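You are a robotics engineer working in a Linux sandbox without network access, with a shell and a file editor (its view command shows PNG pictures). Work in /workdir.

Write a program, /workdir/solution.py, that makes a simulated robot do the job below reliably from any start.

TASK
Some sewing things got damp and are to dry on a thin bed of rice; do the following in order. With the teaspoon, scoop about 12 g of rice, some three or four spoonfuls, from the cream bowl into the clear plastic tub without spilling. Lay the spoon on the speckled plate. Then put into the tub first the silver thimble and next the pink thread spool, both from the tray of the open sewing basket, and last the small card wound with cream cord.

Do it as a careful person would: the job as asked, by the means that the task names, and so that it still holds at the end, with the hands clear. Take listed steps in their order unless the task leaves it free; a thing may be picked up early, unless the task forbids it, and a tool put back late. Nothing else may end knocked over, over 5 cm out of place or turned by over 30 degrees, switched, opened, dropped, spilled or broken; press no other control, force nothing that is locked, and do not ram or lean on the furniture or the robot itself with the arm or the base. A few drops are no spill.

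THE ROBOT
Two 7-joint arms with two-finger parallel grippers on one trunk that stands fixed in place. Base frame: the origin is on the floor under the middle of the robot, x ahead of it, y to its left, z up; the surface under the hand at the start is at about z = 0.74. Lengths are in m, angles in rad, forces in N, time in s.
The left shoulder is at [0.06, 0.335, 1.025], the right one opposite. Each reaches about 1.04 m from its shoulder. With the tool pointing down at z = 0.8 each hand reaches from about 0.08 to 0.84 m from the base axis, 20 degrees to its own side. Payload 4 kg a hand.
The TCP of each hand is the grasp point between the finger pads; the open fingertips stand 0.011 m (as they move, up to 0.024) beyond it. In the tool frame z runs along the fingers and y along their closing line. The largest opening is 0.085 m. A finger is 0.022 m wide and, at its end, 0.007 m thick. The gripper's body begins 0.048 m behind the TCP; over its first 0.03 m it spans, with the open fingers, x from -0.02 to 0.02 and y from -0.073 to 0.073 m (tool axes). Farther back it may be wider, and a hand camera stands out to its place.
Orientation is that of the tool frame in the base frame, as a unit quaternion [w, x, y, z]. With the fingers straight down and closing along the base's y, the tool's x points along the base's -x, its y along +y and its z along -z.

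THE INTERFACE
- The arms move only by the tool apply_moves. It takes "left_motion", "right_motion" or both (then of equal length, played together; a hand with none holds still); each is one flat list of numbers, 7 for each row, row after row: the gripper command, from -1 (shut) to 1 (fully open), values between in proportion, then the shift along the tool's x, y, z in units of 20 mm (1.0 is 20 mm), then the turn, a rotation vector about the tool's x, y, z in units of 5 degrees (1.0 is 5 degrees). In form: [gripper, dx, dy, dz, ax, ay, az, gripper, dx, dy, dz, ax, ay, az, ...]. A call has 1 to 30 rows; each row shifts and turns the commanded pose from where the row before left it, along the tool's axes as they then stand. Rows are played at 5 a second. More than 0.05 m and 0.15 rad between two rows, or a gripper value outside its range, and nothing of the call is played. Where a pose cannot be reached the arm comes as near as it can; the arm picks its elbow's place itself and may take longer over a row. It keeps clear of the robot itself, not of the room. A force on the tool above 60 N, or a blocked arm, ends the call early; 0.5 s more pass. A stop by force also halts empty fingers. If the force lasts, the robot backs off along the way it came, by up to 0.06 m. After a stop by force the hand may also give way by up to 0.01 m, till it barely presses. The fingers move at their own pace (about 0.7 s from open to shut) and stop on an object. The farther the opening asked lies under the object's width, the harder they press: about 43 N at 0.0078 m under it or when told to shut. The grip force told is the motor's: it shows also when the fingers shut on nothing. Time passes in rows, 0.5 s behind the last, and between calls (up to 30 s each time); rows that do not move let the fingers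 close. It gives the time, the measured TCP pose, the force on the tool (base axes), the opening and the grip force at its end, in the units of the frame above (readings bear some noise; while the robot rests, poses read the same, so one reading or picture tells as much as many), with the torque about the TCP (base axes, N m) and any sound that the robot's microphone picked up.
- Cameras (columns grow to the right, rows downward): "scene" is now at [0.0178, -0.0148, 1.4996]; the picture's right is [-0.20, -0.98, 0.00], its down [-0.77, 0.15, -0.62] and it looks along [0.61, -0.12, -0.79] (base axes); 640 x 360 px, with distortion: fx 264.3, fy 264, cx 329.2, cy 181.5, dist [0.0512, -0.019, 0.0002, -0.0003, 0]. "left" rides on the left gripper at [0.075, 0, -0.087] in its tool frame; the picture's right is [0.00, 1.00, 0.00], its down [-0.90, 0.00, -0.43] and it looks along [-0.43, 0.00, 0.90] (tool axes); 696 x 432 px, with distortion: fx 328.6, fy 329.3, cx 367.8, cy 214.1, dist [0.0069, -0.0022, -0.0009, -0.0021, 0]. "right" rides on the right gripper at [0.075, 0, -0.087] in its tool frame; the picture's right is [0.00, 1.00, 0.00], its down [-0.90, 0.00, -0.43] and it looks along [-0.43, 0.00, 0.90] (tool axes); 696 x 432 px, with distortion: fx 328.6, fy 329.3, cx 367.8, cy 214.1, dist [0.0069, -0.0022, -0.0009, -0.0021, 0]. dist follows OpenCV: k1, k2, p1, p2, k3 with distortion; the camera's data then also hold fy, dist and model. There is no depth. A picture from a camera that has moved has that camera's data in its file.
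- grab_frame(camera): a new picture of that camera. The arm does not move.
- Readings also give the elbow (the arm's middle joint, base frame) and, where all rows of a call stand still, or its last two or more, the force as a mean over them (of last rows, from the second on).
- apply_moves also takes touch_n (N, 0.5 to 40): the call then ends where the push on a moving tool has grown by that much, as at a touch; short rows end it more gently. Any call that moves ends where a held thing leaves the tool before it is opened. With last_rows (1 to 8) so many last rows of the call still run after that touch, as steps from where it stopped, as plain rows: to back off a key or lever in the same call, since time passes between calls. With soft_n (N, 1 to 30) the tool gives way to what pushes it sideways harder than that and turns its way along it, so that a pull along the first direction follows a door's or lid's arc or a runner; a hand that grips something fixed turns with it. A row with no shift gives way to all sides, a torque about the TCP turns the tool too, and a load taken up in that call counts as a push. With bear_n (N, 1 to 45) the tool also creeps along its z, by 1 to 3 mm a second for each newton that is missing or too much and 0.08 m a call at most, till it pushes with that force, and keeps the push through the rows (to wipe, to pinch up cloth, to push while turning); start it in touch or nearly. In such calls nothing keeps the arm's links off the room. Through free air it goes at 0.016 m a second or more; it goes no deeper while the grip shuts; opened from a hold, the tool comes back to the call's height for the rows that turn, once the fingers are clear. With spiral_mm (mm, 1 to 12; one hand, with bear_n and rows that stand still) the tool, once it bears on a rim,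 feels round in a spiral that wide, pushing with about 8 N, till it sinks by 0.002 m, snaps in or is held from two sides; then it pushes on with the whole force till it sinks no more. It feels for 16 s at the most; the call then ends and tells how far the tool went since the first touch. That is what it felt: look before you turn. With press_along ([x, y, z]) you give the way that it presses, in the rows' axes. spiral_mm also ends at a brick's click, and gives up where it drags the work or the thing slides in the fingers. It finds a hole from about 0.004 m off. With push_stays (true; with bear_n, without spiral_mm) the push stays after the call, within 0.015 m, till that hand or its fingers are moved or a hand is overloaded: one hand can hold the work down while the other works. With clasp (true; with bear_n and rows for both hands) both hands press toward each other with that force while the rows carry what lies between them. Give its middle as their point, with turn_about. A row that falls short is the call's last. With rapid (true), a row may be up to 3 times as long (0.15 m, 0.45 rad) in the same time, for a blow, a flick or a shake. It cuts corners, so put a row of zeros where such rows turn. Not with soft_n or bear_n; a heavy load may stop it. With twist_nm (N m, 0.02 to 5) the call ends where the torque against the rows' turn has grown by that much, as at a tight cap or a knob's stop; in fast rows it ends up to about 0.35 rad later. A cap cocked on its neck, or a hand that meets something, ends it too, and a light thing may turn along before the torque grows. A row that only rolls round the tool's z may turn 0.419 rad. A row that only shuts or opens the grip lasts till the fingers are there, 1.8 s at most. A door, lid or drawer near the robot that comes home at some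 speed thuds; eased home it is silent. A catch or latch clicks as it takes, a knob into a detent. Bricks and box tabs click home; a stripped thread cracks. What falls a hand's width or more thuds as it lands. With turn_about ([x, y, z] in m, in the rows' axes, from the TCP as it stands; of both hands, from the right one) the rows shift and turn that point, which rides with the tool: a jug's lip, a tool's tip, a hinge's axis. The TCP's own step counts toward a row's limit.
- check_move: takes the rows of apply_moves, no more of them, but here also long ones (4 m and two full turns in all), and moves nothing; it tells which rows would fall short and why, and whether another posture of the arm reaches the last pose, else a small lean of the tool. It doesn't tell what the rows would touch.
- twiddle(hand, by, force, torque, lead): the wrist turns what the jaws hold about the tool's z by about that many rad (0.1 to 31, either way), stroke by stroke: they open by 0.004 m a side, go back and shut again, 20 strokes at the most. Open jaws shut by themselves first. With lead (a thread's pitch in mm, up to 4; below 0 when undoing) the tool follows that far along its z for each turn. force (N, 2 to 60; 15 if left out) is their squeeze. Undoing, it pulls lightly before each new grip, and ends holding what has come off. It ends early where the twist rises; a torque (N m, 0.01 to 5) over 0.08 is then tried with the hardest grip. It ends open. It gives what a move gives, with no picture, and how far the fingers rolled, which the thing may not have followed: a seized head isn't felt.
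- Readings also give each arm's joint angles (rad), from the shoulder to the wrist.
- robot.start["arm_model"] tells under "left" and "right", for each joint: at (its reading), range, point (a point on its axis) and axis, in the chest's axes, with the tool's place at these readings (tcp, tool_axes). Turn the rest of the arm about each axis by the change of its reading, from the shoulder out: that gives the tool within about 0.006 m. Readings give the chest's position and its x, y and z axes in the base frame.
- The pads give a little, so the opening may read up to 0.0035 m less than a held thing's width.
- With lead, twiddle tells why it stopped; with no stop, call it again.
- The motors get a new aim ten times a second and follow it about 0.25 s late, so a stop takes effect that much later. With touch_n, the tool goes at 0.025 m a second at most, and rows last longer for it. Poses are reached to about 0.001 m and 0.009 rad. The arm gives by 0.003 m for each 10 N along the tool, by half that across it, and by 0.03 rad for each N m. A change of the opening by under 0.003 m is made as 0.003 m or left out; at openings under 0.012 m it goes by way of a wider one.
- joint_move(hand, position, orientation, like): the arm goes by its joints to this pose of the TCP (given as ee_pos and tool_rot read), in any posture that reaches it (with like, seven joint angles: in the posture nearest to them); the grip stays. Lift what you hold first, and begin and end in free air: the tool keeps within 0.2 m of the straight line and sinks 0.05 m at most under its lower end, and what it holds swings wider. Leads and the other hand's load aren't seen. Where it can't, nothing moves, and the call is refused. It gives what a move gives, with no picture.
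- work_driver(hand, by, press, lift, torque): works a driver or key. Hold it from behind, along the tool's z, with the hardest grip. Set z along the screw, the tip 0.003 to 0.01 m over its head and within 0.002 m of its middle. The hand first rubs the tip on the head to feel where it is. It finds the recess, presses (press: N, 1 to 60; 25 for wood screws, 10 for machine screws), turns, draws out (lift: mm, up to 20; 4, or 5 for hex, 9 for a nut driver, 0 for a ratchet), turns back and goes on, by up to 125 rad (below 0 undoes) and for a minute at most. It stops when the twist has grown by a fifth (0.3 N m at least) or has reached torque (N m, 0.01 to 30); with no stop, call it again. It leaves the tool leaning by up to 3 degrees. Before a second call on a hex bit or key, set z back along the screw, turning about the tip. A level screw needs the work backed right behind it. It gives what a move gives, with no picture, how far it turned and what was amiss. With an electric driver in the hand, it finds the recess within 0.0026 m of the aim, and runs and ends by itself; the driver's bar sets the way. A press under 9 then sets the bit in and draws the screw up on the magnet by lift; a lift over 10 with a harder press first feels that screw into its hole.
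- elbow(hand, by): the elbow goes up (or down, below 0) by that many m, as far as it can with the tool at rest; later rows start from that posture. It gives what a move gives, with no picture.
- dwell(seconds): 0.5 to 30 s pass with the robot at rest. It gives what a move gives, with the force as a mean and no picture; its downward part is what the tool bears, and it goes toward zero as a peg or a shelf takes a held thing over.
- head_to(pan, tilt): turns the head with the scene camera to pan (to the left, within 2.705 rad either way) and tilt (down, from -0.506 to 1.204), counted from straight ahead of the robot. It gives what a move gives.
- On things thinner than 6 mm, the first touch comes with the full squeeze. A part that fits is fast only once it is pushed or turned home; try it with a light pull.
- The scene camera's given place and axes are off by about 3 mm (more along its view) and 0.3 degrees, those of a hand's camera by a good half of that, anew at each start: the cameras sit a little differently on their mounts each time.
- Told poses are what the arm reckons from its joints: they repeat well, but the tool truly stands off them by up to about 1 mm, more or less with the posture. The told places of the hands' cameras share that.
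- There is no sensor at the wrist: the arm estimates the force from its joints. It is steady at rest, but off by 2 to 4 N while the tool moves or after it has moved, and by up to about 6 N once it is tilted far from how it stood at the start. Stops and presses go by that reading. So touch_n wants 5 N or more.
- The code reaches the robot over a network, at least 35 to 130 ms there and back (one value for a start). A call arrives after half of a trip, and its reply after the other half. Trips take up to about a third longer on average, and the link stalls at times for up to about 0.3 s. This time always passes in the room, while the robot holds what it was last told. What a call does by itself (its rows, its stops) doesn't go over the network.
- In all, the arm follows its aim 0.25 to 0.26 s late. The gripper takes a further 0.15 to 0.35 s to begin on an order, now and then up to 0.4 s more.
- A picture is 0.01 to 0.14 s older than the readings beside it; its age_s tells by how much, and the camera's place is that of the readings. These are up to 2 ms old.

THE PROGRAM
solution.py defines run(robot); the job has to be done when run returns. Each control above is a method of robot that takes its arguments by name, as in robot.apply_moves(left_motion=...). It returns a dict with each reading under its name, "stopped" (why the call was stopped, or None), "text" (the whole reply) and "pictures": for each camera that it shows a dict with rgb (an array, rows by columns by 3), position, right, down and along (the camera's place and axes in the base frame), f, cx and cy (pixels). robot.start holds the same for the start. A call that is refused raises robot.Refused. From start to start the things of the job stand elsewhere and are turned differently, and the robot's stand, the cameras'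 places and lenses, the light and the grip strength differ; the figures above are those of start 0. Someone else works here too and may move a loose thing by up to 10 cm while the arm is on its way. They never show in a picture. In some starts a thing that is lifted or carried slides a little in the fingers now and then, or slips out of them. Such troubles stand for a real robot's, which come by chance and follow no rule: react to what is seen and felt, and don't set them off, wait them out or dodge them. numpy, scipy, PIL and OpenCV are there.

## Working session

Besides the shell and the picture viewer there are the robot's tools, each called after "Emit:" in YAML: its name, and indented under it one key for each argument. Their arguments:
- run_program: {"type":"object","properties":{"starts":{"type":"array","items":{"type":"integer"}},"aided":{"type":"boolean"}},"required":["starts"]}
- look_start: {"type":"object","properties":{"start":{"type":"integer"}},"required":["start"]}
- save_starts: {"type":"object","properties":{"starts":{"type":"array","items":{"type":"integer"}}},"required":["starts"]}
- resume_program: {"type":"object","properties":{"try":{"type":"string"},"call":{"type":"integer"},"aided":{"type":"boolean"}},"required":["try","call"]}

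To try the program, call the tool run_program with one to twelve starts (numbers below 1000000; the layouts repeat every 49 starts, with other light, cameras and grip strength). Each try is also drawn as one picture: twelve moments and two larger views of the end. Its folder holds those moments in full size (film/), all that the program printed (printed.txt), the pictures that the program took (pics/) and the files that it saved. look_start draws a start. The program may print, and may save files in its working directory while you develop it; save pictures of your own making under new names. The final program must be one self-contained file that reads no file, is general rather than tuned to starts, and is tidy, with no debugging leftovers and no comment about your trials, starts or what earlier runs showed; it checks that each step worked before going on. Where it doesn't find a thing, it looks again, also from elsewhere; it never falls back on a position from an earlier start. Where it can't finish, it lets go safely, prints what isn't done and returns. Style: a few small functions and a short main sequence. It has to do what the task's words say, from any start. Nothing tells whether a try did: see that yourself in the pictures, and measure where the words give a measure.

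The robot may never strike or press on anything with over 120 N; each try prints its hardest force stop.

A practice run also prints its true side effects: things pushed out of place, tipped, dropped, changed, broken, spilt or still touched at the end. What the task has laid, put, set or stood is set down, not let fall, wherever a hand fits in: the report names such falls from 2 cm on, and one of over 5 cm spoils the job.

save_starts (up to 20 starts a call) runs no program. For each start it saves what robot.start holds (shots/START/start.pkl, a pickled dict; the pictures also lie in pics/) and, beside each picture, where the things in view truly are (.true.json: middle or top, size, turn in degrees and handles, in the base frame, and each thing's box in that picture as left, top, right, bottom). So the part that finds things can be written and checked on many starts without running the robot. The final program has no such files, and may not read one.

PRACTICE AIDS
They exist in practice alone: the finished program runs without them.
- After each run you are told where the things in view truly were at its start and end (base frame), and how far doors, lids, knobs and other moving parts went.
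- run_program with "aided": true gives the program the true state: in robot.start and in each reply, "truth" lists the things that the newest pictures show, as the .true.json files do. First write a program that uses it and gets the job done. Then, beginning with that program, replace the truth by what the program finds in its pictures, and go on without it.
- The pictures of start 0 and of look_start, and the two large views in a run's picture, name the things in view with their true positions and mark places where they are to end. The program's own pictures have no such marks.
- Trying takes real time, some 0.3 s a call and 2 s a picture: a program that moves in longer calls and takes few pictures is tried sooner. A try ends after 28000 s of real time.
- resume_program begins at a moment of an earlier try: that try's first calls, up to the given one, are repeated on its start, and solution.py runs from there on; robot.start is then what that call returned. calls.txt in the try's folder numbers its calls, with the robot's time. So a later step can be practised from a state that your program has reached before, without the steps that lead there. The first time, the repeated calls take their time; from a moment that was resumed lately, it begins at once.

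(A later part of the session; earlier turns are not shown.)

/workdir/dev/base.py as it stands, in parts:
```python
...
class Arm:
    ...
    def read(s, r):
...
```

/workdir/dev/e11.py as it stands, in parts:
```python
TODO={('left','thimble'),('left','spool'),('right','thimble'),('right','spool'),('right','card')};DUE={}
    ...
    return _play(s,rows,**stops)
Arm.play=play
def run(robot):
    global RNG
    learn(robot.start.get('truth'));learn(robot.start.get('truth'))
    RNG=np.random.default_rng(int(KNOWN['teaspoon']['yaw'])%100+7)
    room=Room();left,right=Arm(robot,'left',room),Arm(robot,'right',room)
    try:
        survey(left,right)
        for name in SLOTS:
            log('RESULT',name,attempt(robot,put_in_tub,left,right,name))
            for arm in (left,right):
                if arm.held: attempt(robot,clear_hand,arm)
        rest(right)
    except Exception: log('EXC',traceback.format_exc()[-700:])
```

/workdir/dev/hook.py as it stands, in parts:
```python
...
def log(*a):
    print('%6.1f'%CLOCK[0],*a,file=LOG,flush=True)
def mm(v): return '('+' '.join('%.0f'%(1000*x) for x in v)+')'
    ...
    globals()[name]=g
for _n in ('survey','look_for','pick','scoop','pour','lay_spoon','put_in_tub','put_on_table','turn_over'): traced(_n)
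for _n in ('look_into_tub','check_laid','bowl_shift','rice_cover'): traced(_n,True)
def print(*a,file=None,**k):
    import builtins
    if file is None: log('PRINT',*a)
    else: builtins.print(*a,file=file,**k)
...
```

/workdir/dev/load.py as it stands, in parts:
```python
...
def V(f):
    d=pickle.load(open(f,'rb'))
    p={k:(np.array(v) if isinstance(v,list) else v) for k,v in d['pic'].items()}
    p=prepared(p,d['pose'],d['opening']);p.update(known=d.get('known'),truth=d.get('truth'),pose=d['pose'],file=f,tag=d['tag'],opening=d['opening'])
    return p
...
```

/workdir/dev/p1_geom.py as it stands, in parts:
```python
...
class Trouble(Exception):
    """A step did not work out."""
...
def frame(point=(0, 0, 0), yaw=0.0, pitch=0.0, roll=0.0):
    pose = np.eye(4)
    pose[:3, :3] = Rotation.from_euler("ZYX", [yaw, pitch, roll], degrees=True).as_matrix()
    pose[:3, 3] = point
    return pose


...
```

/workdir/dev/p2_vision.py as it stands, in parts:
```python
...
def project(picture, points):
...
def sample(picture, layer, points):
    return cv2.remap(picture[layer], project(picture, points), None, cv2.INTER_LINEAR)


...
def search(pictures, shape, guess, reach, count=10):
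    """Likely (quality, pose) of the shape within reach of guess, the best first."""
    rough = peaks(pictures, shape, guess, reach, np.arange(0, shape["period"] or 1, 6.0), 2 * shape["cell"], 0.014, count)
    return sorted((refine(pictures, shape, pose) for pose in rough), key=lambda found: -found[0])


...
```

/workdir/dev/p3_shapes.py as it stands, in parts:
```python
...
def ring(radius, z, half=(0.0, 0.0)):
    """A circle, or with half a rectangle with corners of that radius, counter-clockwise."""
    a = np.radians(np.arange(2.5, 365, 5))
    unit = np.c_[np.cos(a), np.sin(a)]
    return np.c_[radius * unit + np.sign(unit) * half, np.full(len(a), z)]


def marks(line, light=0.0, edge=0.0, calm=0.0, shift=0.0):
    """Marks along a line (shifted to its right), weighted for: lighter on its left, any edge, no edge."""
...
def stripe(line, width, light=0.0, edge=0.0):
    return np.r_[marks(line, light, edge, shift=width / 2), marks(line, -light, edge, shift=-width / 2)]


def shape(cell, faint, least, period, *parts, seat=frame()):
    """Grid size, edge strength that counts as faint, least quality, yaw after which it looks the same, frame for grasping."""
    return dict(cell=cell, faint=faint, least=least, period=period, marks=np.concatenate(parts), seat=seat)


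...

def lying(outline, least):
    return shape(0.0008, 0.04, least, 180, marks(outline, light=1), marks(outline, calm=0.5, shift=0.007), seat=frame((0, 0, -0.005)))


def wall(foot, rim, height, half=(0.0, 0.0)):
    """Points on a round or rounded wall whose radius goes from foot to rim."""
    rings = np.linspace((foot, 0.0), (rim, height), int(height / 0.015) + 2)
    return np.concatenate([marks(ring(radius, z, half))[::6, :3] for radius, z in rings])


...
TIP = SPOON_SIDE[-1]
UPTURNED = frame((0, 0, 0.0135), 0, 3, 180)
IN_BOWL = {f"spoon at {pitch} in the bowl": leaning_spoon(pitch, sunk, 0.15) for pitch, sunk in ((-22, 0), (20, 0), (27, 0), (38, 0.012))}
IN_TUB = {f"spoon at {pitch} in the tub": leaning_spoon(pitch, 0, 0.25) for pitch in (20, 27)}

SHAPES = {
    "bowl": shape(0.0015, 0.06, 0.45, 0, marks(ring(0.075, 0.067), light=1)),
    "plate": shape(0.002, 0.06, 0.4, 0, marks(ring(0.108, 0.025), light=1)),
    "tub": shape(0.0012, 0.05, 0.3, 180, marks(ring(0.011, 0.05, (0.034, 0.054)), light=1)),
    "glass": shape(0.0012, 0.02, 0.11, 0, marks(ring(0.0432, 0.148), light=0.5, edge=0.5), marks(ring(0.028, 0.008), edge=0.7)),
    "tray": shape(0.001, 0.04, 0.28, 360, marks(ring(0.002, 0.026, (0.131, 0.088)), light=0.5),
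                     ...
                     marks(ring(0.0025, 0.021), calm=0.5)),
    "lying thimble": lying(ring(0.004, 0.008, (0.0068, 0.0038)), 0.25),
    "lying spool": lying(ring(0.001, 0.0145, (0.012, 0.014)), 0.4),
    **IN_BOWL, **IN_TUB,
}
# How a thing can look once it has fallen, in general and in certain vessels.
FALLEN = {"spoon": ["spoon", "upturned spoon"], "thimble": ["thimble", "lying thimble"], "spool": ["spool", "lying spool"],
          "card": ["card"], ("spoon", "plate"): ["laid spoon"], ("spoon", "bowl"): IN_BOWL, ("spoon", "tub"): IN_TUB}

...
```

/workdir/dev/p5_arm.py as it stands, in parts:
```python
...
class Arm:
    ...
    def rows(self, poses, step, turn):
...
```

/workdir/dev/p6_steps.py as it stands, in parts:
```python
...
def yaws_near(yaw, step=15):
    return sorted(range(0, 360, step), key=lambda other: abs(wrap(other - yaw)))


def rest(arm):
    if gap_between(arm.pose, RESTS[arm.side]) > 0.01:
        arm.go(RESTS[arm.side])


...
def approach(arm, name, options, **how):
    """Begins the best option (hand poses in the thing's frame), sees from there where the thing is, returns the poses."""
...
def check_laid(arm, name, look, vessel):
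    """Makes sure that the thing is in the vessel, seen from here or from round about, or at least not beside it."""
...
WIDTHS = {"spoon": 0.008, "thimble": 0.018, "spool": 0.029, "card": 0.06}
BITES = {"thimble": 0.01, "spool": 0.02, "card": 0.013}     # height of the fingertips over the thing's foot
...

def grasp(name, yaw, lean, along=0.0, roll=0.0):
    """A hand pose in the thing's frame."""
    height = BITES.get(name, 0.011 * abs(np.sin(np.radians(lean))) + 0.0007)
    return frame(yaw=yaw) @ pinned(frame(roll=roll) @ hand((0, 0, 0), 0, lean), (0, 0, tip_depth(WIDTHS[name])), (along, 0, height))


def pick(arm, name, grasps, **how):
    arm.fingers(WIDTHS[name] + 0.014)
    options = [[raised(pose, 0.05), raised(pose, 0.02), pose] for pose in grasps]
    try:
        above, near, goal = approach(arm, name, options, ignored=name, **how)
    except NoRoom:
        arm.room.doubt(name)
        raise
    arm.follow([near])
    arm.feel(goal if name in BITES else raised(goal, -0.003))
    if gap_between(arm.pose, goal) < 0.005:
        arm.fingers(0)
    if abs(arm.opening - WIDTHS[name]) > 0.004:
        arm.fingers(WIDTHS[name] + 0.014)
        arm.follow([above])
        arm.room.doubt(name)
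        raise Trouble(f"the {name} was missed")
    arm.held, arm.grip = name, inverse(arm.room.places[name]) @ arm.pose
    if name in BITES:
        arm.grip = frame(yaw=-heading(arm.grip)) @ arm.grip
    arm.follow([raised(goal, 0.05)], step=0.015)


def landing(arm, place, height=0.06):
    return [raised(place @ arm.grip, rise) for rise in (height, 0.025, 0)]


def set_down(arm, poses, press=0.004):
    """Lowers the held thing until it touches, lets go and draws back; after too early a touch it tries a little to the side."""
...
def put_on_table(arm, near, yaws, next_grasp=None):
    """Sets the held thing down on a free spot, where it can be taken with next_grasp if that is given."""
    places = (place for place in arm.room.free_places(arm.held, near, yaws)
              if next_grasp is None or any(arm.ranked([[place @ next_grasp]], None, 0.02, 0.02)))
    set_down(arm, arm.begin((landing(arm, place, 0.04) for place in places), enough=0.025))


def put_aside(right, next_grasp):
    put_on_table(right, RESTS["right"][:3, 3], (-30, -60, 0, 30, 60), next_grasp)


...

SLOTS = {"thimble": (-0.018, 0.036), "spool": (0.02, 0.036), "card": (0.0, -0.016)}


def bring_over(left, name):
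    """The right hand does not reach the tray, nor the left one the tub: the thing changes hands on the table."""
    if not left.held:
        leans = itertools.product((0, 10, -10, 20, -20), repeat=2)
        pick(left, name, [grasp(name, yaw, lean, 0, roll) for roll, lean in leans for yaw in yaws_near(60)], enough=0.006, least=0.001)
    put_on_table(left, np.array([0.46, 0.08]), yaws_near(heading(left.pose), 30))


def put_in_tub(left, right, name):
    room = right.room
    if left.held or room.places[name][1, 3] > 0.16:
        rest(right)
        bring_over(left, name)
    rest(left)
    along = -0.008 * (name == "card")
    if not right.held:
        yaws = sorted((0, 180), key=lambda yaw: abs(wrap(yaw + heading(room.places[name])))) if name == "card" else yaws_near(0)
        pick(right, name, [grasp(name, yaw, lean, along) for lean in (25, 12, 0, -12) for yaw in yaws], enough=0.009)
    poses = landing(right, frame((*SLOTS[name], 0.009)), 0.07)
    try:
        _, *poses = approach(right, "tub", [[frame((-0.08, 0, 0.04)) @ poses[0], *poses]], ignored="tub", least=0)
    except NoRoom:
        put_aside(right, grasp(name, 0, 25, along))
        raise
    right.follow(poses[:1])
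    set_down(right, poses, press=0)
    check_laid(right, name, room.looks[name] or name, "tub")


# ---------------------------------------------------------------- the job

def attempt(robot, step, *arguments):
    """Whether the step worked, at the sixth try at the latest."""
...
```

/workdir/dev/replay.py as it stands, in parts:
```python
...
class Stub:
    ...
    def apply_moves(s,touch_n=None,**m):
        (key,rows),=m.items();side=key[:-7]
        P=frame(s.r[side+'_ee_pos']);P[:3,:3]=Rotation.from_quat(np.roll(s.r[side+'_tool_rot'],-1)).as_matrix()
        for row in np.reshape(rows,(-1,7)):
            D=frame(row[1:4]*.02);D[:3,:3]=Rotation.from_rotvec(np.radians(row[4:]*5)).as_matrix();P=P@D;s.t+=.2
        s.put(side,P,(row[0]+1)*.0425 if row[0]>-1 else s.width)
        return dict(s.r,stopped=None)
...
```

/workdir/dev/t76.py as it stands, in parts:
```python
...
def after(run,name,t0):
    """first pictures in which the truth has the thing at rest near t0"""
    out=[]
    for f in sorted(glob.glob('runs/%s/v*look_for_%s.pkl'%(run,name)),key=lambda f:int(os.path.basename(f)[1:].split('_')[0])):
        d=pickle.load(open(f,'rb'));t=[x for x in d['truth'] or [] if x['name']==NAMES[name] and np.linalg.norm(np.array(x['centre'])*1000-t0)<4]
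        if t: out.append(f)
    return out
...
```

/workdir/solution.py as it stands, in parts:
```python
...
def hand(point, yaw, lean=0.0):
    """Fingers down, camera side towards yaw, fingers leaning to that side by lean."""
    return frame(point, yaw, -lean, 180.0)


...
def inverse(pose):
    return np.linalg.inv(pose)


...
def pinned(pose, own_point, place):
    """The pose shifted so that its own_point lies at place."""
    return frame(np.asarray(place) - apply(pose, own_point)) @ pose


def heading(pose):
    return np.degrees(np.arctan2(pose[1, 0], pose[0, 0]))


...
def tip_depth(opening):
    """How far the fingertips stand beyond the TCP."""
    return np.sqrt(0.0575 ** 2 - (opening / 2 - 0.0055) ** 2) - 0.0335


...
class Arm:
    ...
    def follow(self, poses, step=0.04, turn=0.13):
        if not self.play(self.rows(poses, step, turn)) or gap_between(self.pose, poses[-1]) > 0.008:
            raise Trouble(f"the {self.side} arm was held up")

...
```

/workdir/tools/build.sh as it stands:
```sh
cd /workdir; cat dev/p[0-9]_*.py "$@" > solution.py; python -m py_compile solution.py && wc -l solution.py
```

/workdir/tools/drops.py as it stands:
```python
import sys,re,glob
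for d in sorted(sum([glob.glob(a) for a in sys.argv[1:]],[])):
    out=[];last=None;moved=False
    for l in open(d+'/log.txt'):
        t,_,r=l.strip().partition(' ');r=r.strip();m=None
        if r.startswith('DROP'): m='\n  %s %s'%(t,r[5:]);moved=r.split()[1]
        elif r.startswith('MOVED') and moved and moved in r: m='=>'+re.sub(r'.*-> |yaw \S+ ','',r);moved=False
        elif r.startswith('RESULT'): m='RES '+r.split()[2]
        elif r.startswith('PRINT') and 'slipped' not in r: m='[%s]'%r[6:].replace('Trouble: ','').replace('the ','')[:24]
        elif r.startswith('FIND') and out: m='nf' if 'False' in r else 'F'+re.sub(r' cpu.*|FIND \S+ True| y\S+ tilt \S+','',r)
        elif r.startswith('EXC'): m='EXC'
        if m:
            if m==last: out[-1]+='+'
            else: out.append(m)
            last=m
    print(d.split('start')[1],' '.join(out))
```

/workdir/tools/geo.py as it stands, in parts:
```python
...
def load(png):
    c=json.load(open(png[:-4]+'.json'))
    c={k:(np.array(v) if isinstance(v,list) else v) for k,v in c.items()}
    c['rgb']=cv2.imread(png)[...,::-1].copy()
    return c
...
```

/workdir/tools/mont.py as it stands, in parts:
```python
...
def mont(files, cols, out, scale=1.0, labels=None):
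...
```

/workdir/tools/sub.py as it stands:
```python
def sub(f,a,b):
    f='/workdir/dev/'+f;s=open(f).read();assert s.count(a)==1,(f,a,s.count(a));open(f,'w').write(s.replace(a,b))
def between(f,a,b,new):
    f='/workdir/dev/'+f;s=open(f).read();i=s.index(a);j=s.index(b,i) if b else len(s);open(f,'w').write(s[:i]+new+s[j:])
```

```bash
cd /workdir; cat > /tmp/ed.py <<'E'
exec(open('/workdir/tools/sub.py').read())
between('p3_shapes.py','def lying(outline, least):','def wall(','''def flange(y):
    """The upper rim of a lying spool's white end."""
    return stripe([(0.0145 * np.cos(a), y, 0.0145 * (1 + np.sin(a))) for a in np.radians(np.arange(25, 160, 10))], 0.0026, light=1)


''')
between('p3_shapes.py','    "lying thimble": lying(','    **IN_BOWL','''    "upturned thimble": shape(0.0008, 0.02, 0.25, 0, marks(ring(0.009, 0.021), edge=1), marks(ring(0.0035, 0.021), calm=0.5)),
    "lying thimble": shape(0.0008, 0.04, 0.33, 180, marks(THIMBLE_SIDE, light=1), marks(THIMBLE_SIDE, calm=0.5, shift=0.007), seat=LOWER),
    "lying spool": shape(0.0006, 0.02, 0.22, 180, flange(0.0137), flange(-0.0137),
                         *[marks([(x, -0.012, 0.0145), (x, 0.012, 0.0145)], edge=0.7) for x in (-0.0142, 0.0142)], seat=LOWER),
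''')
sub('p3_shapes.py','UPTURNED = frame((0, 0, 0.0135), 0, 3, 180)\n','UPTURNED = frame((0, 0, 0.0135), 0, 3, 180)\nTHIMBLE_SIDE = ring(0.004, 0.008, (0.0068, 0.0038))\nLOWER = frame((0, 0, -0.005))\n')
sub('p3_shapes.py','''FALLEN = {"spoon": ["spoon", "upturned spoon"], "thimble": ["thimble", "lying thimble"], "spool": ["spool", "lying spool"],
          "card": ["card"], ("spoon", "plate"): ["laid spoon"], ("spoon", "bowl"): IN_BOWL, ("spoon", "tub"): IN_TUB}''',
'''FALLEN = {"spoon": ["spoon", "upturned spoon"], "thimble": ["thimble", "lying thimble", "upturned thimble"],
          "spool": ["spool", "lying spool"], "card": ["card"],
          ("spoon", "plate"): ["laid spoon"], ("spoon", "bowl"): IN_BOWL, ("spoon", "tub"): IN_TUB}''')
sub('p6_steps.py','''        _, *poses = approach(right, "tub", [[frame((-0.08, 0, 0.04)) @ poses[0], *poses]], ignored="tub", least=0)''',
'''        _, *poses = approach(right, "tub", [[frame(view) @ right.grip, *poses] for view in TUB_VIEWS], ignored="tub", least=0)''')
sub('p6_steps.py','''"card": (0.0, -0.016)}
''','''"card": (0.0, -0.016)}
TUB_VIEWS = [(-0.1, 0.1, 0.1), (-0.08, 0, 0.12)]    # where the held thing does not hide the tub
''')
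E
python /tmp/ed.py
python - <<'E'
s=open('dev/e11.py').read()
i=s.index('TODO={');j=s.index('Arm.play=play')
s=s[:i]+'''TODO={('left','thimble'):[(2,8),(2,9),(3,20)],('left','spool'):[(2,8),(2,9)],('right','thimble'):[(8,30)],('right','spool'):[(8,30)],('right','card'):[(8,30)]};DUE={}
_play=Arm.play
def play(s,rows,**stops):
    key=(s.side,s.held)
    if TODO.get(key):
        left_rows=DUE.setdefault(key,int(RNG.integers(*TODO[key][0])))
        if left_rows<len(rows) and not stops:
            TODO[key].pop(0);DUE.pop(key)
            o=(s.opening+.008)/.0425-1
            more=np.r_[rows[:left_rows+2],np.zeros((2,7))];more[left_rows:,0]=o
            r=s.robot.apply_moves(**{s.side+'_motion':more[-30:].ravel().tolist()});log('DROP',s.held,s.side,mm(r[s.side+'_ee_pos']))
            return _play(s,np.array([[-1.,0,0,0,0,0,0]]))
        DUE[key]=max(left_rows-len(rows),0)
    return _play(s,rows,**stops)
'''+s[j:]
s=s.replace("attempt(robot,put_in_tub,left,right,name))","attempt(robot,put_in_tub,left,right,name) )")
s+='''
_lf=look_for;FAILS={}
def look_for(arm,name):
    if FAILS.get(name,0)>=1: raise Trouble('gave up')
    try: _lf(arm,name)
    except Trouble: FAILS[name]=1;raise
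'''
open('dev/e11.py','w').write(s)
E
sh tools/build.sh dev/hook.py dev/e11.py; OMP_NUM_THREADS=1 python -c "
exec(open('/workdir/dev/load.py').read());print(len(SHAPES))"
```

```text
1155 solution.py
20
```

Emit:
run_program:
  starts: [76,77,79,80]
  aided: true

```text
start 76: the program ran to its end; ended at 522 s after 553 calls; force stops 0; side effects: none; picture: runs/039_start76/film.png
truly, at the start (base frame, m): teaspoon middle [0.368, -0.062, 0.747], turned -134.0 degrees; cereal bowl middle [0.59, -0.2, 0.774], turned 90.0 degrees; notions tub middle [0.77, -0.18, 0.765], turned 90.0 degrees; plate middle [0.378, -0.439, 0.753], turned -86.0 degrees; thimble middle [0.725, 0.375, 0.82], turned 90.0 degrees; thread spool middle [0.785, 0.35, 0.825], turned 90.0 degrees; card of piping cord middle [0.49, -0.03, 0.755], turned 168.0 degrees; steam iron middle [0.66, 0.169, 0.863], turned -81.0 degrees; starch can cap middle [0.498, 0.342, 0.864], turned 100.0 degrees; thread spool middle [0.65, 0.275, 0.825], turned 90.0 degrees; starch can middle [0.498, 0.342, 0.803], turned 100.0 degrees; thread spool middle [0.605, 0.362, 0.825], turned 90.0 degrees; steam iron cord middle [0.428, 0.272, 0.749]; drinking glass middle [0.405, -0.178, 0.814], turned 90.0 degrees; notions tray middle [0.69, 0.319, 0.821], turned 90.0 degrees; sewing basket middle [0.69, 0.319, 0.784], turned 90.0 degrees
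truly, at the end (base frame, m): teaspoon middle [0.368, -0.062, 0.747], turned -134.0 degrees; cereal bowl middle [0.59, -0.2, 0.774], turned 90.0 degrees; notions tub middle [0.771, -0.174, 0.765], turned 91.0 degrees; plate middle [0.378, -0.439, 0.753], turned -86.0 degrees; thimble middle [0.499, 0.221, 0.749], turned -149.0 degrees; thread spool middle [0.789, -0.141, 0.759], turned 72.0 degrees; card of piping cord middle [0.772, -0.188, 0.759], turned 2.0 degrees; sewing basket lid middle [0.69, 0.461, 0.914], turned to 108.0 degrees (shut 0.0, open 108.0); starch can cap middle [0.498, 0.342, 0.864], turned 100.0 degrees; thread spool middle [0.605, 0.362, 0.825], turned 90.0 degrees; thread spool middle [0.65, 0.275, 0.825], turned 90.0 degrees; notions tray middle [0.69, 0.319, 0.821], turned 90.0 degrees; drinking glass middle [0.405, -0.178, 0.814], turned 90.0 degrees; starch can middle [0.498, 0.342, 0.803], turned 100.0 degrees; steam iron middle [0.66, 0.169, 0.863], turned -81.0 degrees; elastic roll middle [0.765, 0.272, 0.824], turned 90.0 degrees
truly, parts that move: sewing basket lid turns from 0 (shut) to 108 (open) degrees: 108 at the start, 108 to 108 on the way, 108 at the end; steam iron heat dial turns from 0 (shut) to 270 (open) degrees: 0 at the start, 0 to 0 on the way, 0 at the end; basket handle turns from -116 (shut) to 116 (open) degrees: 116 at the start, 116 to 116 on the way, 116 at the end

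start 77: the program ran to its end; ended at 553 s after 519 calls; force stops 0; side effects: none; picture: runs/039_start77/film.png
truly, at the start (base frame, m): teaspoon middle [0.49, -0.081, 0.747], turned -2.0 degrees; cereal bowl middle [0.59, -0.2, 0.774], turned 90.0 degrees; notions tub middle [0.77, -0.18, 0.765], turned 90.0 degrees; plate middle [0.409, -0.489, 0.753], turned 62.0 degrees; thread spool middle [0.785, 0.35, 0.825], turned 90.0 degrees; card of piping cord middle [0.482, 0.003, 0.755], turned -165.0 degrees; starch can cap middle [0.498, 0.342, 0.864], turned 100.0 degrees; drinking glass middle [0.405, -0.178, 0.814], turned 90.0 degrees; steam iron middle [0.66, 0.169, 0.863], turned -81.0 degrees; starch can middle [0.498, 0.342, 0.803], turned 100.0 degrees; steam iron cord middle [0.428, 0.272, 0.749]; thread spool middle [0.65, 0.275, 0.825], turned 90.0 degrees; thread spool middle [0.605, 0.362, 0.825], turned 90.0 degrees; notions tray middle [0.69, 0.319, 0.821], turned 90.0 degrees; steam iron plug middle [0.33, 0.507, 0.875], turned 0.0 degrees; sewing basket middle [0.69, 0.319, 0.784], turned 90.0 degrees
truly, at the end (base frame, m): teaspoon middle [0.49, -0.081, 0.747], turned -2.0 degrees; cereal bowl middle [0.59, -0.2, 0.774], turned 90.0 degrees; notions tub middle [0.769, -0.171, 0.765], turned 89.0 degrees; plate middle [0.409, -0.489, 0.753], turned 62.0 degrees; thimble middle [0.759, -0.122, 0.752], turned -65.0 degrees; thread spool middle [0.791, -0.136, 0.759], turned 34.0 degrees; card of piping cord middle [0.762, -0.185, 0.759], turned -95.0 degrees; sewing basket lid middle [0.69, 0.461, 0.914], turned to 108.0 degrees (shut 0.0, open 108.0); starch can cap middle [0.498, 0.342, 0.864], turned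 100.0 degrees; thread spool middle [0.605, 0.362, 0.825], turned 90.0 degrees; thread spool middle [0.65, 0.275, 0.825], turned 90.0 degrees; notions tray middle [0.69, 0.319, 0.821], turned 90.0 degrees; drinking glass middle [0.405, -0.178, 0.814], turned 90.0 degrees; starch can middle [0.498, 0.342, 0.803], turned 100.0 degrees; steam iron middle [0.66, 0.169, 0.863], turned -81.0 degrees; elastic roll middle [0.765, 0.272, 0.824], turned 90.0 degrees
truly, parts that move: sewing basket lid turns from 0 (shut) to 108 (open) degrees: 108 at the start, 108 to 108 on the way, 108 at the end; steam iron heat dial turns from 0 (shut) to 270 (open) degrees: 0 at the start, 0 to 0 on the way, 0 at the end; basket handle turns from -116 (shut) to 116 (open) degrees: 116 at the start, 116 to 116 on the way, 116 at the end

start 79: the program ran to its end; ended at 359 s after 389 calls; force stops 0; side effects: none; picture: runs/039_start79/film.png
truly, at the start (base frame, m): teaspoon middle [0.383, -0.003, 0.747], turned -140.0 degrees; cereal bowl middle [0.64, -0.15, 0.774], turned 90.0 degrees; notions tub middle [0.82, -0.13, 0.765], turned 90.0 degrees; plate middle [0.452, -0.483, 0.753], turned 108.0 degrees; thimble middle [0.775, 0.425, 0.82], turned 90.0 degrees; thread spool middle [0.835, 0.4, 0.825], turned 90.0 degrees; card of piping cord middle [0.549, 0.11, 0.755], turned -134.0 degrees; starch can cap middle [0.548, 0.392, 0.864], turned 100.0 degrees; drinking glass middle [0.455, -0.128, 0.814], turned 90.0 degrees; steam iron middle [0.71, 0.219, 0.863], turned -81.0 degrees; starch can middle [0.548, 0.392, 0.803], turned 100.0 degrees; steam iron cord middle [0.478, 0.322, 0.749]; thread spool middle [0.7, 0.325, 0.825], turned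 90.0 degrees; thread spool middle [0.655, 0.412, 0.825], turned 90.0 degrees; notions tray middle [0.74, 0.369, 0.821], turned 90.0 degrees; steam iron plug middle [0.38, 0.557, 0.875], turned 0.0 degrees
truly, at the end (base frame, m): teaspoon middle [0.383, -0.003, 0.747], turned -140.0 degrees; cereal bowl middle [0.64, -0.15, 0.774], turned 90.0 degrees; notions tub middle [0.822, -0.119, 0.765], turned 91.0 degrees; plate middle [0.452, -0.483, 0.753], turned 108.0 degrees; thimble middle [0.756, 0.412, 0.819], turned 90.0 degrees; thread spool middle [0.838, -0.086, 0.759], turned 33.0 degrees; card of piping cord middle [0.818, -0.134, 0.759], turned -179.0 degrees; starch can cap middle [0.548, 0.392, 0.864], turned 100.0 degrees; sewing basket lid middle [0.74, 0.511, 0.914], turned to 108.0 degrees (shut 0.0, open 108.0); thread spool middle [0.655, 0.412, 0.825], turned 90.0 degrees; thread spool middle [0.7, 0.325, 0.825], turned 90.0 degrees; steam iron middle [0.71, 0.219, 0.863], turned -81.0 degrees; starch can middle [0.548, 0.392, 0.803], turned 100.0 degrees; drinking glass middle [0.455, -0.128, 0.814], turned 90.0 degrees; notions tray middle [0.74, 0.369, 0.821], turned 90.0 degrees; elastic roll middle [0.815, 0.322, 0.824], turned 90.0 degrees
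truly, parts that move: sewing basket lid turns from 0 (shut) to 108 (open) degrees: 108 at the start, 108 to 108 on the way, 108 at the end; steam iron heat dial turns from 0 (shut) to 270 (open) degrees: 0 at the start, 0 to 0 on the way, 0 at the end; basket handle turns from -116 (shut) to 116 (open) degrees: 116 at the start, 116 to 116 on the way, 116 at the end

start 80: the program ran to its end; ended at 404 s after 376 calls; force stops 0; side effects: none; picture: runs/039_start80/film.png
truly, at the start (base frame, m): teaspoon middle [0.437, -0.08, 0.747], turned -173.0 degrees; cereal bowl middle [0.54, -0.2, 0.774], turned 90.0 degrees; notions tub middle [0.72, -0.18, 0.765], turned 90.0 degrees; plate middle [0.337, -0.521, 0.753], turned -137.0 degrees; thimble middle [0.675, 0.375, 0.82], turned 90.0 degrees; card of piping cord middle [0.442, 0.027, 0.755], turned 13.0 degrees; steam iron middle [0.61, 0.169, 0.863], turned -81.0 degrees; starch can cap middle [0.448, 0.342, 0.864], turned 100.0 degrees; thread spool middle [0.6, 0.275, 0.825], turned 90.0 degrees; starch can middle [0.448, 0.342, 0.803], turned 100.0 degrees; drinking glass middle [0.355, -0.178, 0.814], turned 90.0 degrees; steam iron cord middle [0.378, 0.272, 0.749]; thread spool middle [0.555, 0.362, 0.825], turned 90.0 degrees; notions tray middle [0.64, 0.319, 0.821], turned 90.0 degrees; elastic roll middle [0.715, 0.272, 0.824], turned 90.0 degrees; sewing basket middle [0.64, 0.319, 0.784], turned 90.0 degrees
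truly, at the end (base frame, m): teaspoon middle [0.437, -0.08, 0.747], turned -173.0 degrees; cereal bowl middle [0.54, -0.2, 0.774], turned 90.0 degrees; notions tub middle [0.723, -0.182, 0.765], turned 93.0 degrees; plate middle [0.337, -0.521, 0.753], turned -137.0 degrees; thimble middle [0.703, -0.146, 0.754], turned -93.0 degrees; thread spool middle [0.741, -0.149, 0.758], turned 86.0 degrees; card of piping cord middle [0.72, -0.198, 0.759], turned -176.0 degrees; sewing basket lid middle [0.64, 0.461, 0.914], turned to 108.0 degrees (shut 0.0, open 108.0); starch can cap middle [0.448, 0.342, 0.864], turned 100.0 degrees; thread spool middle [0.555, 0.362, 0.825], turned 90.0 degrees; thread spool middle [0.6, 0.275, 0.825], turned 90.0 degrees; notions tray middle [0.64, 0.319, 0.821], turned 90.0 degrees; elastic roll middle [0.715, 0.272, 0.824], turned 90.0 degrees; steam iron middle [0.61, 0.169, 0.863], turned -81.0 degrees; sewing basket middle [0.64, 0.319, 0.784], turned 90.0 degrees; basket handle middle [0.64, 0.409, 0.772], turned to 116.0 degrees (shut -116.0, open 116.0)
truly, parts that move: sewing basket lid turns from 0 (shut) to 108 (open) degrees: 108 at the start, 108 to 108 on the way, 108 at the end; steam iron heat dial turns from 0 (shut) to 270 (open) degrees: 0 at the start, 0 to 0 on the way, 0 at the end; basket handle turns from -116 (shut) to 116 (open) degrees: 116 at the start, 116 to 116 on the way, 116 at the end
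```

```bash
cd /workdir; python tools/drops.py 'runs/039*' | cut -c1-260
```

```text
76 
  92.7 thimble left (635 331 911) =>(650 344 820) tilt 0 F 0.58 (0 -1) 
  116.4 thimble left (539 283 912) =>(488 216 749) tilt 95 nf++++ F 0.47 lying thimble (1 -2 -1) F 0.32 lying thimble (0 -1 -1) [thimble was missed.] F 0.52 lying thimble (0 -1 -1) F 0.52 lying thimble (-1 -2 -1) [thimble was missed.] nf+ F 0.35 lying thimble 
  363.7 spool left (781 349 903) F 0.97 (-1 -2) 
  382.1 spool left (780 350 903) F 0.97 (-1 -1) =>(448 110 755) tilt 0 RES True F 0.81 (1 1) -0 F 0.71 (2 -2) 0 
  483.3 card right (466 -97 882) =>(456 -91 755) tilt 0 F 0.73 (2 -2) 2 RES True
77 
  101.5 thimble left (725 375 894) nf+ F 0.36 lying thimble (-181 -193 -72) nf F 0.20 (-2 -2) 
  183.8 thimble left (625 336 913) =>(654 346 820) tilt 0 F 0.51 (-0 -2) 
  239.1 thimble right (630 -51 866) =>(557 19 749) tilt 95 F 0.71 lying thimble (-0 7 -1) nf [The thimble was set down] RES True F 0.97 (-3 -1) 
  297.3 spool left (751 342 921) =>(773 349 825) tilt 0 F 0.93 (-3 -2) 
  319.9 spool left (771 345 902) F 0.95 (-4 -2) =>(449 149 755) tilt 0 
  382.0 spool right (778 -136 814) =>(789 -137 759) tilt 0 F 0.89 (1 4) [right hand has no room.] F 0.87 (1 4) [right hand has no room.] nf++++++ [spool is not to be seen.] RES False 
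  470.6 card right (728 -152 854) =>(762 -185 759) tilt 0 F 0.28 (11 -4) 2 [right hand has no room.] F 0.27 (10 -4) 2 [right hand has no room.] nf+++++++ [card is not to be seen.] [gave up.]+ RES False
79 
  91.3 thimble left (711 393 936) =>(756 412 819) tilt 95 nf+ F 0.29 (129 -6) [left hand has no room.] nf++++++ [thimble is not to be see] [gave up.]++ RES False F 0.95 (1 2) 
  168.2 spool left (763 371 921) =>(819 400 825) tilt 0 F 0.94 (-0 3) 
  189.3 spool left (750 376 920) =>(791 392 825) tilt 0 F 0.77 (-0 2) 
  243.6 spool right (828 -90 838) =>(840 -100 759) tilt 0 F 0.68 (-3 -0) RES True 
  287.9 card right (802 -134 818) =>(818 -134 759) tilt 0 F 0.32 (7 -6) -1 [right hand has no room.] F 0.34 (7 -6) -1 [right hand has no room.] nf+++++++ [card is not to be seen.] [gave up.]+ RES False
80 
  92.9 thimble left (674 376 894) F 0.25 (-1 -1) 
  118.8 thimble left (674 374 894) F 0.23 (-1 -1) 
  144.4 thimble left (613 344 913) =>(621 355 819) tilt 95 F 0.42 lying thimble (2 1 -1) F 0.43 lying thimble (2 1 -1) F 0.72 lying thimble (2 0 0) 
  206.7 thimble right (539 -5 856) =>(658 -58 750) tilt 0 F 0.51 (-0 -2) RES True F 0.98 (-2 -1) 
  250.3 spool left (735 349 903) F 0.98 (-2 -1) 
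  270.6 spool left (653 320 923) =>(672 329 825) tilt 0 F 0.85 (-2 -1) 
  321.0 spool right (726 -144 860) =>(731 -207 758) tilt 90 F 0.43 lying spool (0 -2 -4) RES True 
  360.5 card right (599 -91 870) =>(620 -96 755) tilt 0 F 0.86 (0 -2) 0 RES True
```

```bash
cd /workdir; awk '$1>150 && $1<215' runs/039_start76/log.txt | grep -B9 "TROUBLE" | cut -c1-60,100-170 | grep -v "^--" | head -24
cat > dev/t79.py <<'E'
exec(open('/workdir/dev/t76.py').read().split("if __name__")[0])
ims=[];names=[]
for run,name,t0 in [('039_start79','thimble',(756,412,819)),('039_start76','thimble',(488,216,749)),('039_start80','thimble',(621,355,819))]:
    k=0
    for f in after(run,name,t0):
        p=V(f);c=np.array(t0)/1000;u,v=project(p,c);r=50
        if sample(p,'free',c[None,None])[0,0]<.9: continue
        ims.append(cv2.resize(cv2.getRectSubPix(p['rgb'][...,::-1].astype(np.uint8),(2*r,2*r),(float(u),float(v))),(220,220),interpolation=cv2.INTER_CUBIC));names.append(run[-2:]+' '+os.path.basename(f)[:4]);k+=1
        if k==(6 if '79' in run else 3): break
mont(ims,6,'view/s.png',1,names)
E
python dev/t79.py
```

```text
 177.4 FIND thimble True 0.32 lying thimble (0 -1 -1) y-62/-
 180.1    l (485 202 869) yaw 4 gap 0.032 elb (234 204 1387)] 
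 181.3    l (488 215 819) yaw -2 gap 0.032 elb (277 203 1362] 
 181.3 CONFIRM thimble False 0.06 lying thimble (0 -1 -1) y-
 182.1    l (488 215 788) yaw -2 gap 0.032 elb (297 196 1346] 
 183.7    l (488 216 769) yaw -1 gap 0.032 elb (308 195 1337] 
 184.8    l (488 216 770) yaw -1 gap 0.0256 elb (308 196 1332] 
 186.2    l (488 216 770) yaw -1 gap 0.0324 elb (308 196 1332] 
 187.2    l (488 215 820) yaw -2 gap 0.0324 elb (277 203 1361] 
 187.2 TROUBLE pick the thimble was missed
```

View /workdir/view/s.png

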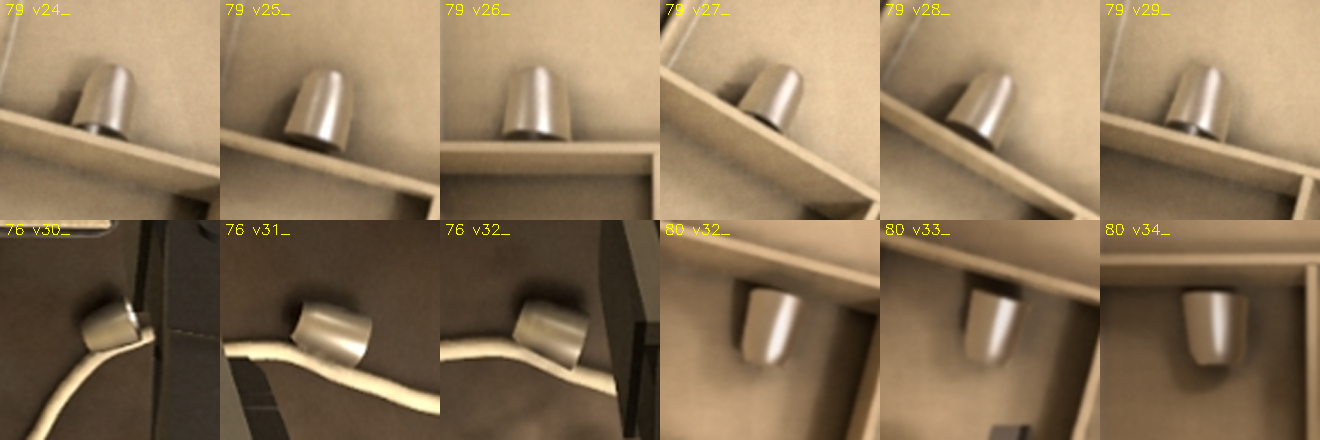

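```bash
cd /workdir; cat > dev/t80.py <<'E'
exec(open('/workdir/dev/t76.py').read().split("if __name__")[0])
O=np.array([(-10,-9,9),(6,-7,7),(9.5,-5,7),(10.5,0,7),(9.5,5,7),(6,7,7),(-10,9,9),(-10,-9,9)])/1000
ax=[(-.008,0,.018),(.007,0,.015)]
M={'old':SHAPES['lying thimble'],
 'edge':shape(.0008,.02,.3,360,marks(O,edge=1),marks(O[:-1],calm=.3,shift=.007)),
 'streak':shape(.0008,.02,.3,360,marks(O,edge=1),stripe(ax,.005,light=.7),marks(O[:-1],calm=.3,shift=.007)),
 'sym':shape(.0008,.02,.3,180,marks(THIMBLE_SIDE,edge=1),marks(THIMBLE_SIDE,calm=.3,shift=.007)),
 'symstreak':shape(.0008,.02,.3,180,marks(THIMBLE_SIDE,edge=1),stripe(ax,.005,light=.7),marks(THIMBLE_SIDE,calm=.3,shift=.007)),
}
for run,t0 in [('039_start79',(756,412,819)),('039_start80',(621,355,819)),('039_start76',(488,216,749)),('039_start77',(557,19,749)),('038_start61',(358,277,749)),('038_start61',(693,-129,749)),('038_start66',(736,-264,749)),('038_start72',(472,211,749)),('038_start73',(250,185,749))]:
    name='thimble';z=t0[2]/1000-.009
    fs=sorted(glob.glob('runs/%s/v*look_for_%s.pkl'%(run,name)),key=lambda f:int(os.path.basename(f)[1:].split('_')[0]));ok=set(after(run,name,t0));c=np.array(t0)/1000;k=0
    for i in range(0,len(fs)-2,3):
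        if not ok&set(fs[i:i+3]): continue
        P=[V(f) for f in fs[i:i+3]]
        seen=[sample(p,'free',c[None,None])[0,0]>.9 for p in P]
        if sum(seen)<2 or np.linalg.norm(P[1]['position'][:2]-c[:2])>.2: continue
        o=[]
        for key,sh in M.items():
            r=search(P,sh,frame((*c[:2],z)),.14);d=[np.linalg.norm(p[:2,3]-c[:2]) for q,p in r]
            tr=[(q,x) for (q,p),x in zip(r,d) if x<.006]
            o.append('%s %.2f(%.0f)/%.2f'%(key,*((tr[0][0],tr[0][1]*1000) if tr else (0,0)),max(q for (q,p),x in zip(r,d) if x>.02)))
        print(run[-2:],i,sum(seen),*o)
        k+=1
        if k>=2: break
E
OMP_NUM_THREADS=1 python dev/t80.py
```

```text
79 3 3 old 0.00(0)/0.23 edge 0.00(0)/0.10 streak 0.13(4)/0.08 sym 0.00(0)/0.00 symstreak 0.11(3)/0.03
79 6 3 old 0.00(0)/0.23 edge 0.00(0)/0.13 streak 0.11(4)/0.07 sym 0.00(0)/0.07 symstreak 0.05(4)/0.00
80 9 3 old 0.46(2)/0.17 edge 0.30(2)/0.15 streak -0.08(2)/0.05 sym 0.27(3)/0.17 symstreak 0.01(1)/0.23
80 12 3 old 0.34(2)/0.17 edge 0.27(2)/0.10 streak -0.05(2)/0.22 sym 0.30(3)/0.19 symstreak -0.01(1)/0.15
76 9 3 old 0.35(2)/0.19 edge 0.11(3)/0.08 streak 0.29(3)/0.05 sym 0.16(2)/0.05 symstreak 0.37(2)/0.11
76 12 2 old 0.15(5)/0.22 edge 0.28(3)/0.05 streak 0.40(3)/0.07 sym 0.40(2)/0.07 symstreak 0.42(2)/0.05
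77 18 3 old 0.64(6)/0.38 edge 0.12(5)/0.00 streak 0.26(3)/0.19 sym 0.48(6)/0.11 symstreak 0.43(4)/0.19
61 6 3 old 0.43(4)/0.21 edge 0.07(5)/0.09 streak -0.09(5)/0.10 sym 0.13(4)/0.17 symstreak 0.04(3)/0.08
61 9 3 old 0.42(4)/0.18 edge 0.19(3)/0.03 streak 0.10(1)/0.00 sym 0.23(4)/0.08 symstreak 0.20(2)/0.07
61 12 3 old 0.38(2)/0.15 edge 0.04(1)/-0.02 streak 0.19(1)/0.02 sym 0.15(2)/0.00 symstreak 0.28(2)/0.08
61 15 3 old 0.16(4)/0.16 edge 0.04(1)/0.08 streak 0.22(1)/0.00 sym 0.11(2)/0.00 symstreak 0.24(2)/0.10
66 6 2 old 0.74(1)/0.08 edge 0.31(1)/0.04 streak 0.36(1)/0.02 sym 0.56(1)/0.06 symstreak 0.60(0)/0.04
66 9 3 old 0.73(1)/0.23 edge 0.40(1)/0.00 streak 0.43(0)/0.02 sym 0.55(1)/0.13 symstreak 0.54(0)/0.04
72 3 3 old 0.68(2)/0.11 edge 0.31(4)/0.03 streak 0.32(5)/0.00 sym 0.29(2)/0.00 symstreak 0.33(4)/0.01
73 6 3 old 0.62(2)/0.18 edge 0.00(2)/0.15 streak 0.26(3)/0.11 sym 0.23(2)/0.04 symstreak 0.41(2)/0.08
```

```bash
cd /workdir; cat > /tmp/ed.py <<'E'
exec(open('/workdir/tools/sub.py').read())
sub('p3_shapes.py','shape(0.0008, 0.04, 0.33, 180,','shape(0.0008, 0.04, 0.3, 180,')
between('p6_steps.py','def bring_over(','# ---------------------------------------------------------------- the job','''def take(arm, name, yaw_wanted, attitudes, **how):
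    """Picks the thing up with the first of the attitudes (roll, lean) that has room, meeting its sides squarely."""
    if name in arm.room.lost:
        look_for(arm, name)
    step = {"card": 180, "lying thimble": 90, "lying spool": 90}.get(arm.room.looks[name], 15)
    yaws = yaws_near(yaw_wanted - heading(arm.room.places[name]), step)
    pick(arm, name, [grasp(name, yaw, lean, roll=roll) for roll, lean in attitudes for yaw in yaws], **how)


def bring_over(left, name):
    """The right hand does not reach the tray, nor the left one the tub: the thing changes hands on the table."""
    if not left.held:
        take(left, name, 60, itertools.product((0, 10, -10, 20, -20), repeat=2), enough=0.006, least=0.001)
    put_on_table(left, np.array([0.46, 0.08]), yaws_near(heading(left.pose), 30))


def lower_into_tub(arm):
    poses = landing(arm, frame((*SLOTS[arm.held], 0.009)), 0.07)
    try:
        _, *poses = approach(arm, "tub", [[frame(view) @ arm.grip, *poses] for view in TUB_VIEWS], ignored="tub", least=0)
    except NoRoom:
        put_aside(arm, grasp(arm.held, 0, 25))
        raise
    arm.follow(poses[:1])
    set_down(arm, poses, press=0)


def put_in_tub(left, right, name):
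    room = right.room
    if left.held or room.places[name][1, 3] > 0.16:
        rest(right)
        bring_over(left, name)
    rest(left)
    try:
        if not right.held:
            take(right, name, 0, [(0, lean) for lean in (25, 12, 0, -12)], enough=0.009)
    except Trouble:
        fell_in = (np.abs(inverse(room.places["tub"]) @ room.places[name])[:2, 3] < (0.036, 0.056)).all()
        if right.held or not fell_in:
            raise
    else:
        lower_into_tub(right)
    check_laid(right, name, room.looks[name] or name, "tub")


''')
between('p6_steps.py','def grasp(','def pick(','''def grasp(name, yaw, lean, along=0.0, roll=0.0):
    """A hand pose in the thing's frame. The card is held behind its middle, so that the fingers pass the spool in the tub."""
    height = BITES.get(name, 0.011 * abs(np.sin(np.radians(lean))) + 0.0007)
    tips = (along - 0.008 * (name == "card"), 0, height)
    return frame(yaw=yaw) @ pinned(frame(roll=roll) @ hand((0, 0, 0), 0, lean), (0, 0, tip_depth(WIDTHS[name])), tips)


''')
E
python /tmp/ed.py; sed -i "s/'put_on_table','turn_over')/'put_on_table','turn_over','press_flat')/" dev/hook.py; sh tools/build.sh dev/hook.py;  OMP_NUM_THREADS=1 python -c "
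exec(open('/workdir/dev/load.py').read());print(len(SHAPES))"; python -m pyflakes solution.py 2>/dev/null | head
```

```text
1137 solution.py
20
```

Emit:
run_program:
  starts: [66]
  aided: true

```text
start 66: the program ran to its end; ended at 379 s after 278 calls; force stops 0; side effects: none; picture: runs/040_start66/film.png
truly, at the start (base frame, m): teaspoon middle [0.363, 0.03, 0.747], turned 16.0 degrees; cereal bowl middle [0.64, -0.2, 0.774], turned 90.0 degrees; notions tub middle [0.82, -0.18, 0.765], turned 90.0 degrees; plate middle [0.546, -0.557, 0.753], turned 167.0 degrees; thread spool middle [0.835, 0.35, 0.825], turned 90.0 degrees; card of piping cord middle [0.567, -0.062, 0.755], turned -142.0 degrees; drinking glass middle [0.455, -0.178, 0.814], turned 90.0 degrees; starch can cap middle [0.548, 0.342, 0.864], turned 100.0 degrees; steam iron middle [0.71, 0.169, 0.863], turned -81.0 degrees; steam iron cord middle [0.478, 0.272, 0.749]; starch can middle [0.548, 0.342, 0.803], turned 100.0 degrees; thread spool middle [0.7, 0.275, 0.825], turned 90.0 degrees; thread spool middle [0.655, 0.362, 0.825], turned 90.0 degrees; steam iron plug middle [0.38, 0.507, 0.875], turned 0.0 degrees; notions tray middle [0.74, 0.319, 0.821], turned 90.0 degrees
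truly, at the end (base frame, m): teaspoon middle [0.546, -0.563, 0.756], turned 90.0 degrees; cereal bowl middle [0.64, -0.2, 0.774], turned 90.0 degrees; notions tub middle [0.816, -0.172, 0.765], turned 94.0 degrees; plate middle [0.546, -0.557, 0.753], turned 167.0 degrees; thread spool middle [0.838, -0.135, 0.761], turned 101.0 degrees; card of piping cord middle [0.817, -0.188, 0.763], turned -176.0 degrees; starch can cap middle [0.548, 0.342, 0.864], turned 100.0 degrees; sewing basket lid middle [0.74, 0.461, 0.914], turned to 108.0 degrees (shut 0.0, open 108.0); thread spool middle [0.655, 0.362, 0.825], turned 90.0 degrees; drinking glass middle [0.455, -0.178, 0.814], turned 90.0 degrees; thread spool middle [0.7, 0.275, 0.825], turned 90.0 degrees; starch can middle [0.548, 0.342, 0.803], turned 100.0 degrees; notions tray middle [0.74, 0.319, 0.821], turned 90.0 degrees; steam iron middle [0.71, 0.169, 0.863], turned -81.0 degrees; steam iron plug middle [0.38, 0.507, 0.875], turned 0.0 degrees; sewing basket middle [0.74, 0.319, 0.784], turned 90.0 degrees
truly, parts that move: sewing basket lid turns from 0 (shut) to 108 (open) degrees: 108 at the start, 108 to 108 on the way, 108 at the end; steam iron heat dial turns from 0 (shut) to 270 (open) degrees: 0 at the start, 0 to 0 on the way, 0 at the end; basket handle turns from -116 (shut) to 116 (open) degrees: 116 at the start, 116 to 116 on the way, 116 at the end
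```

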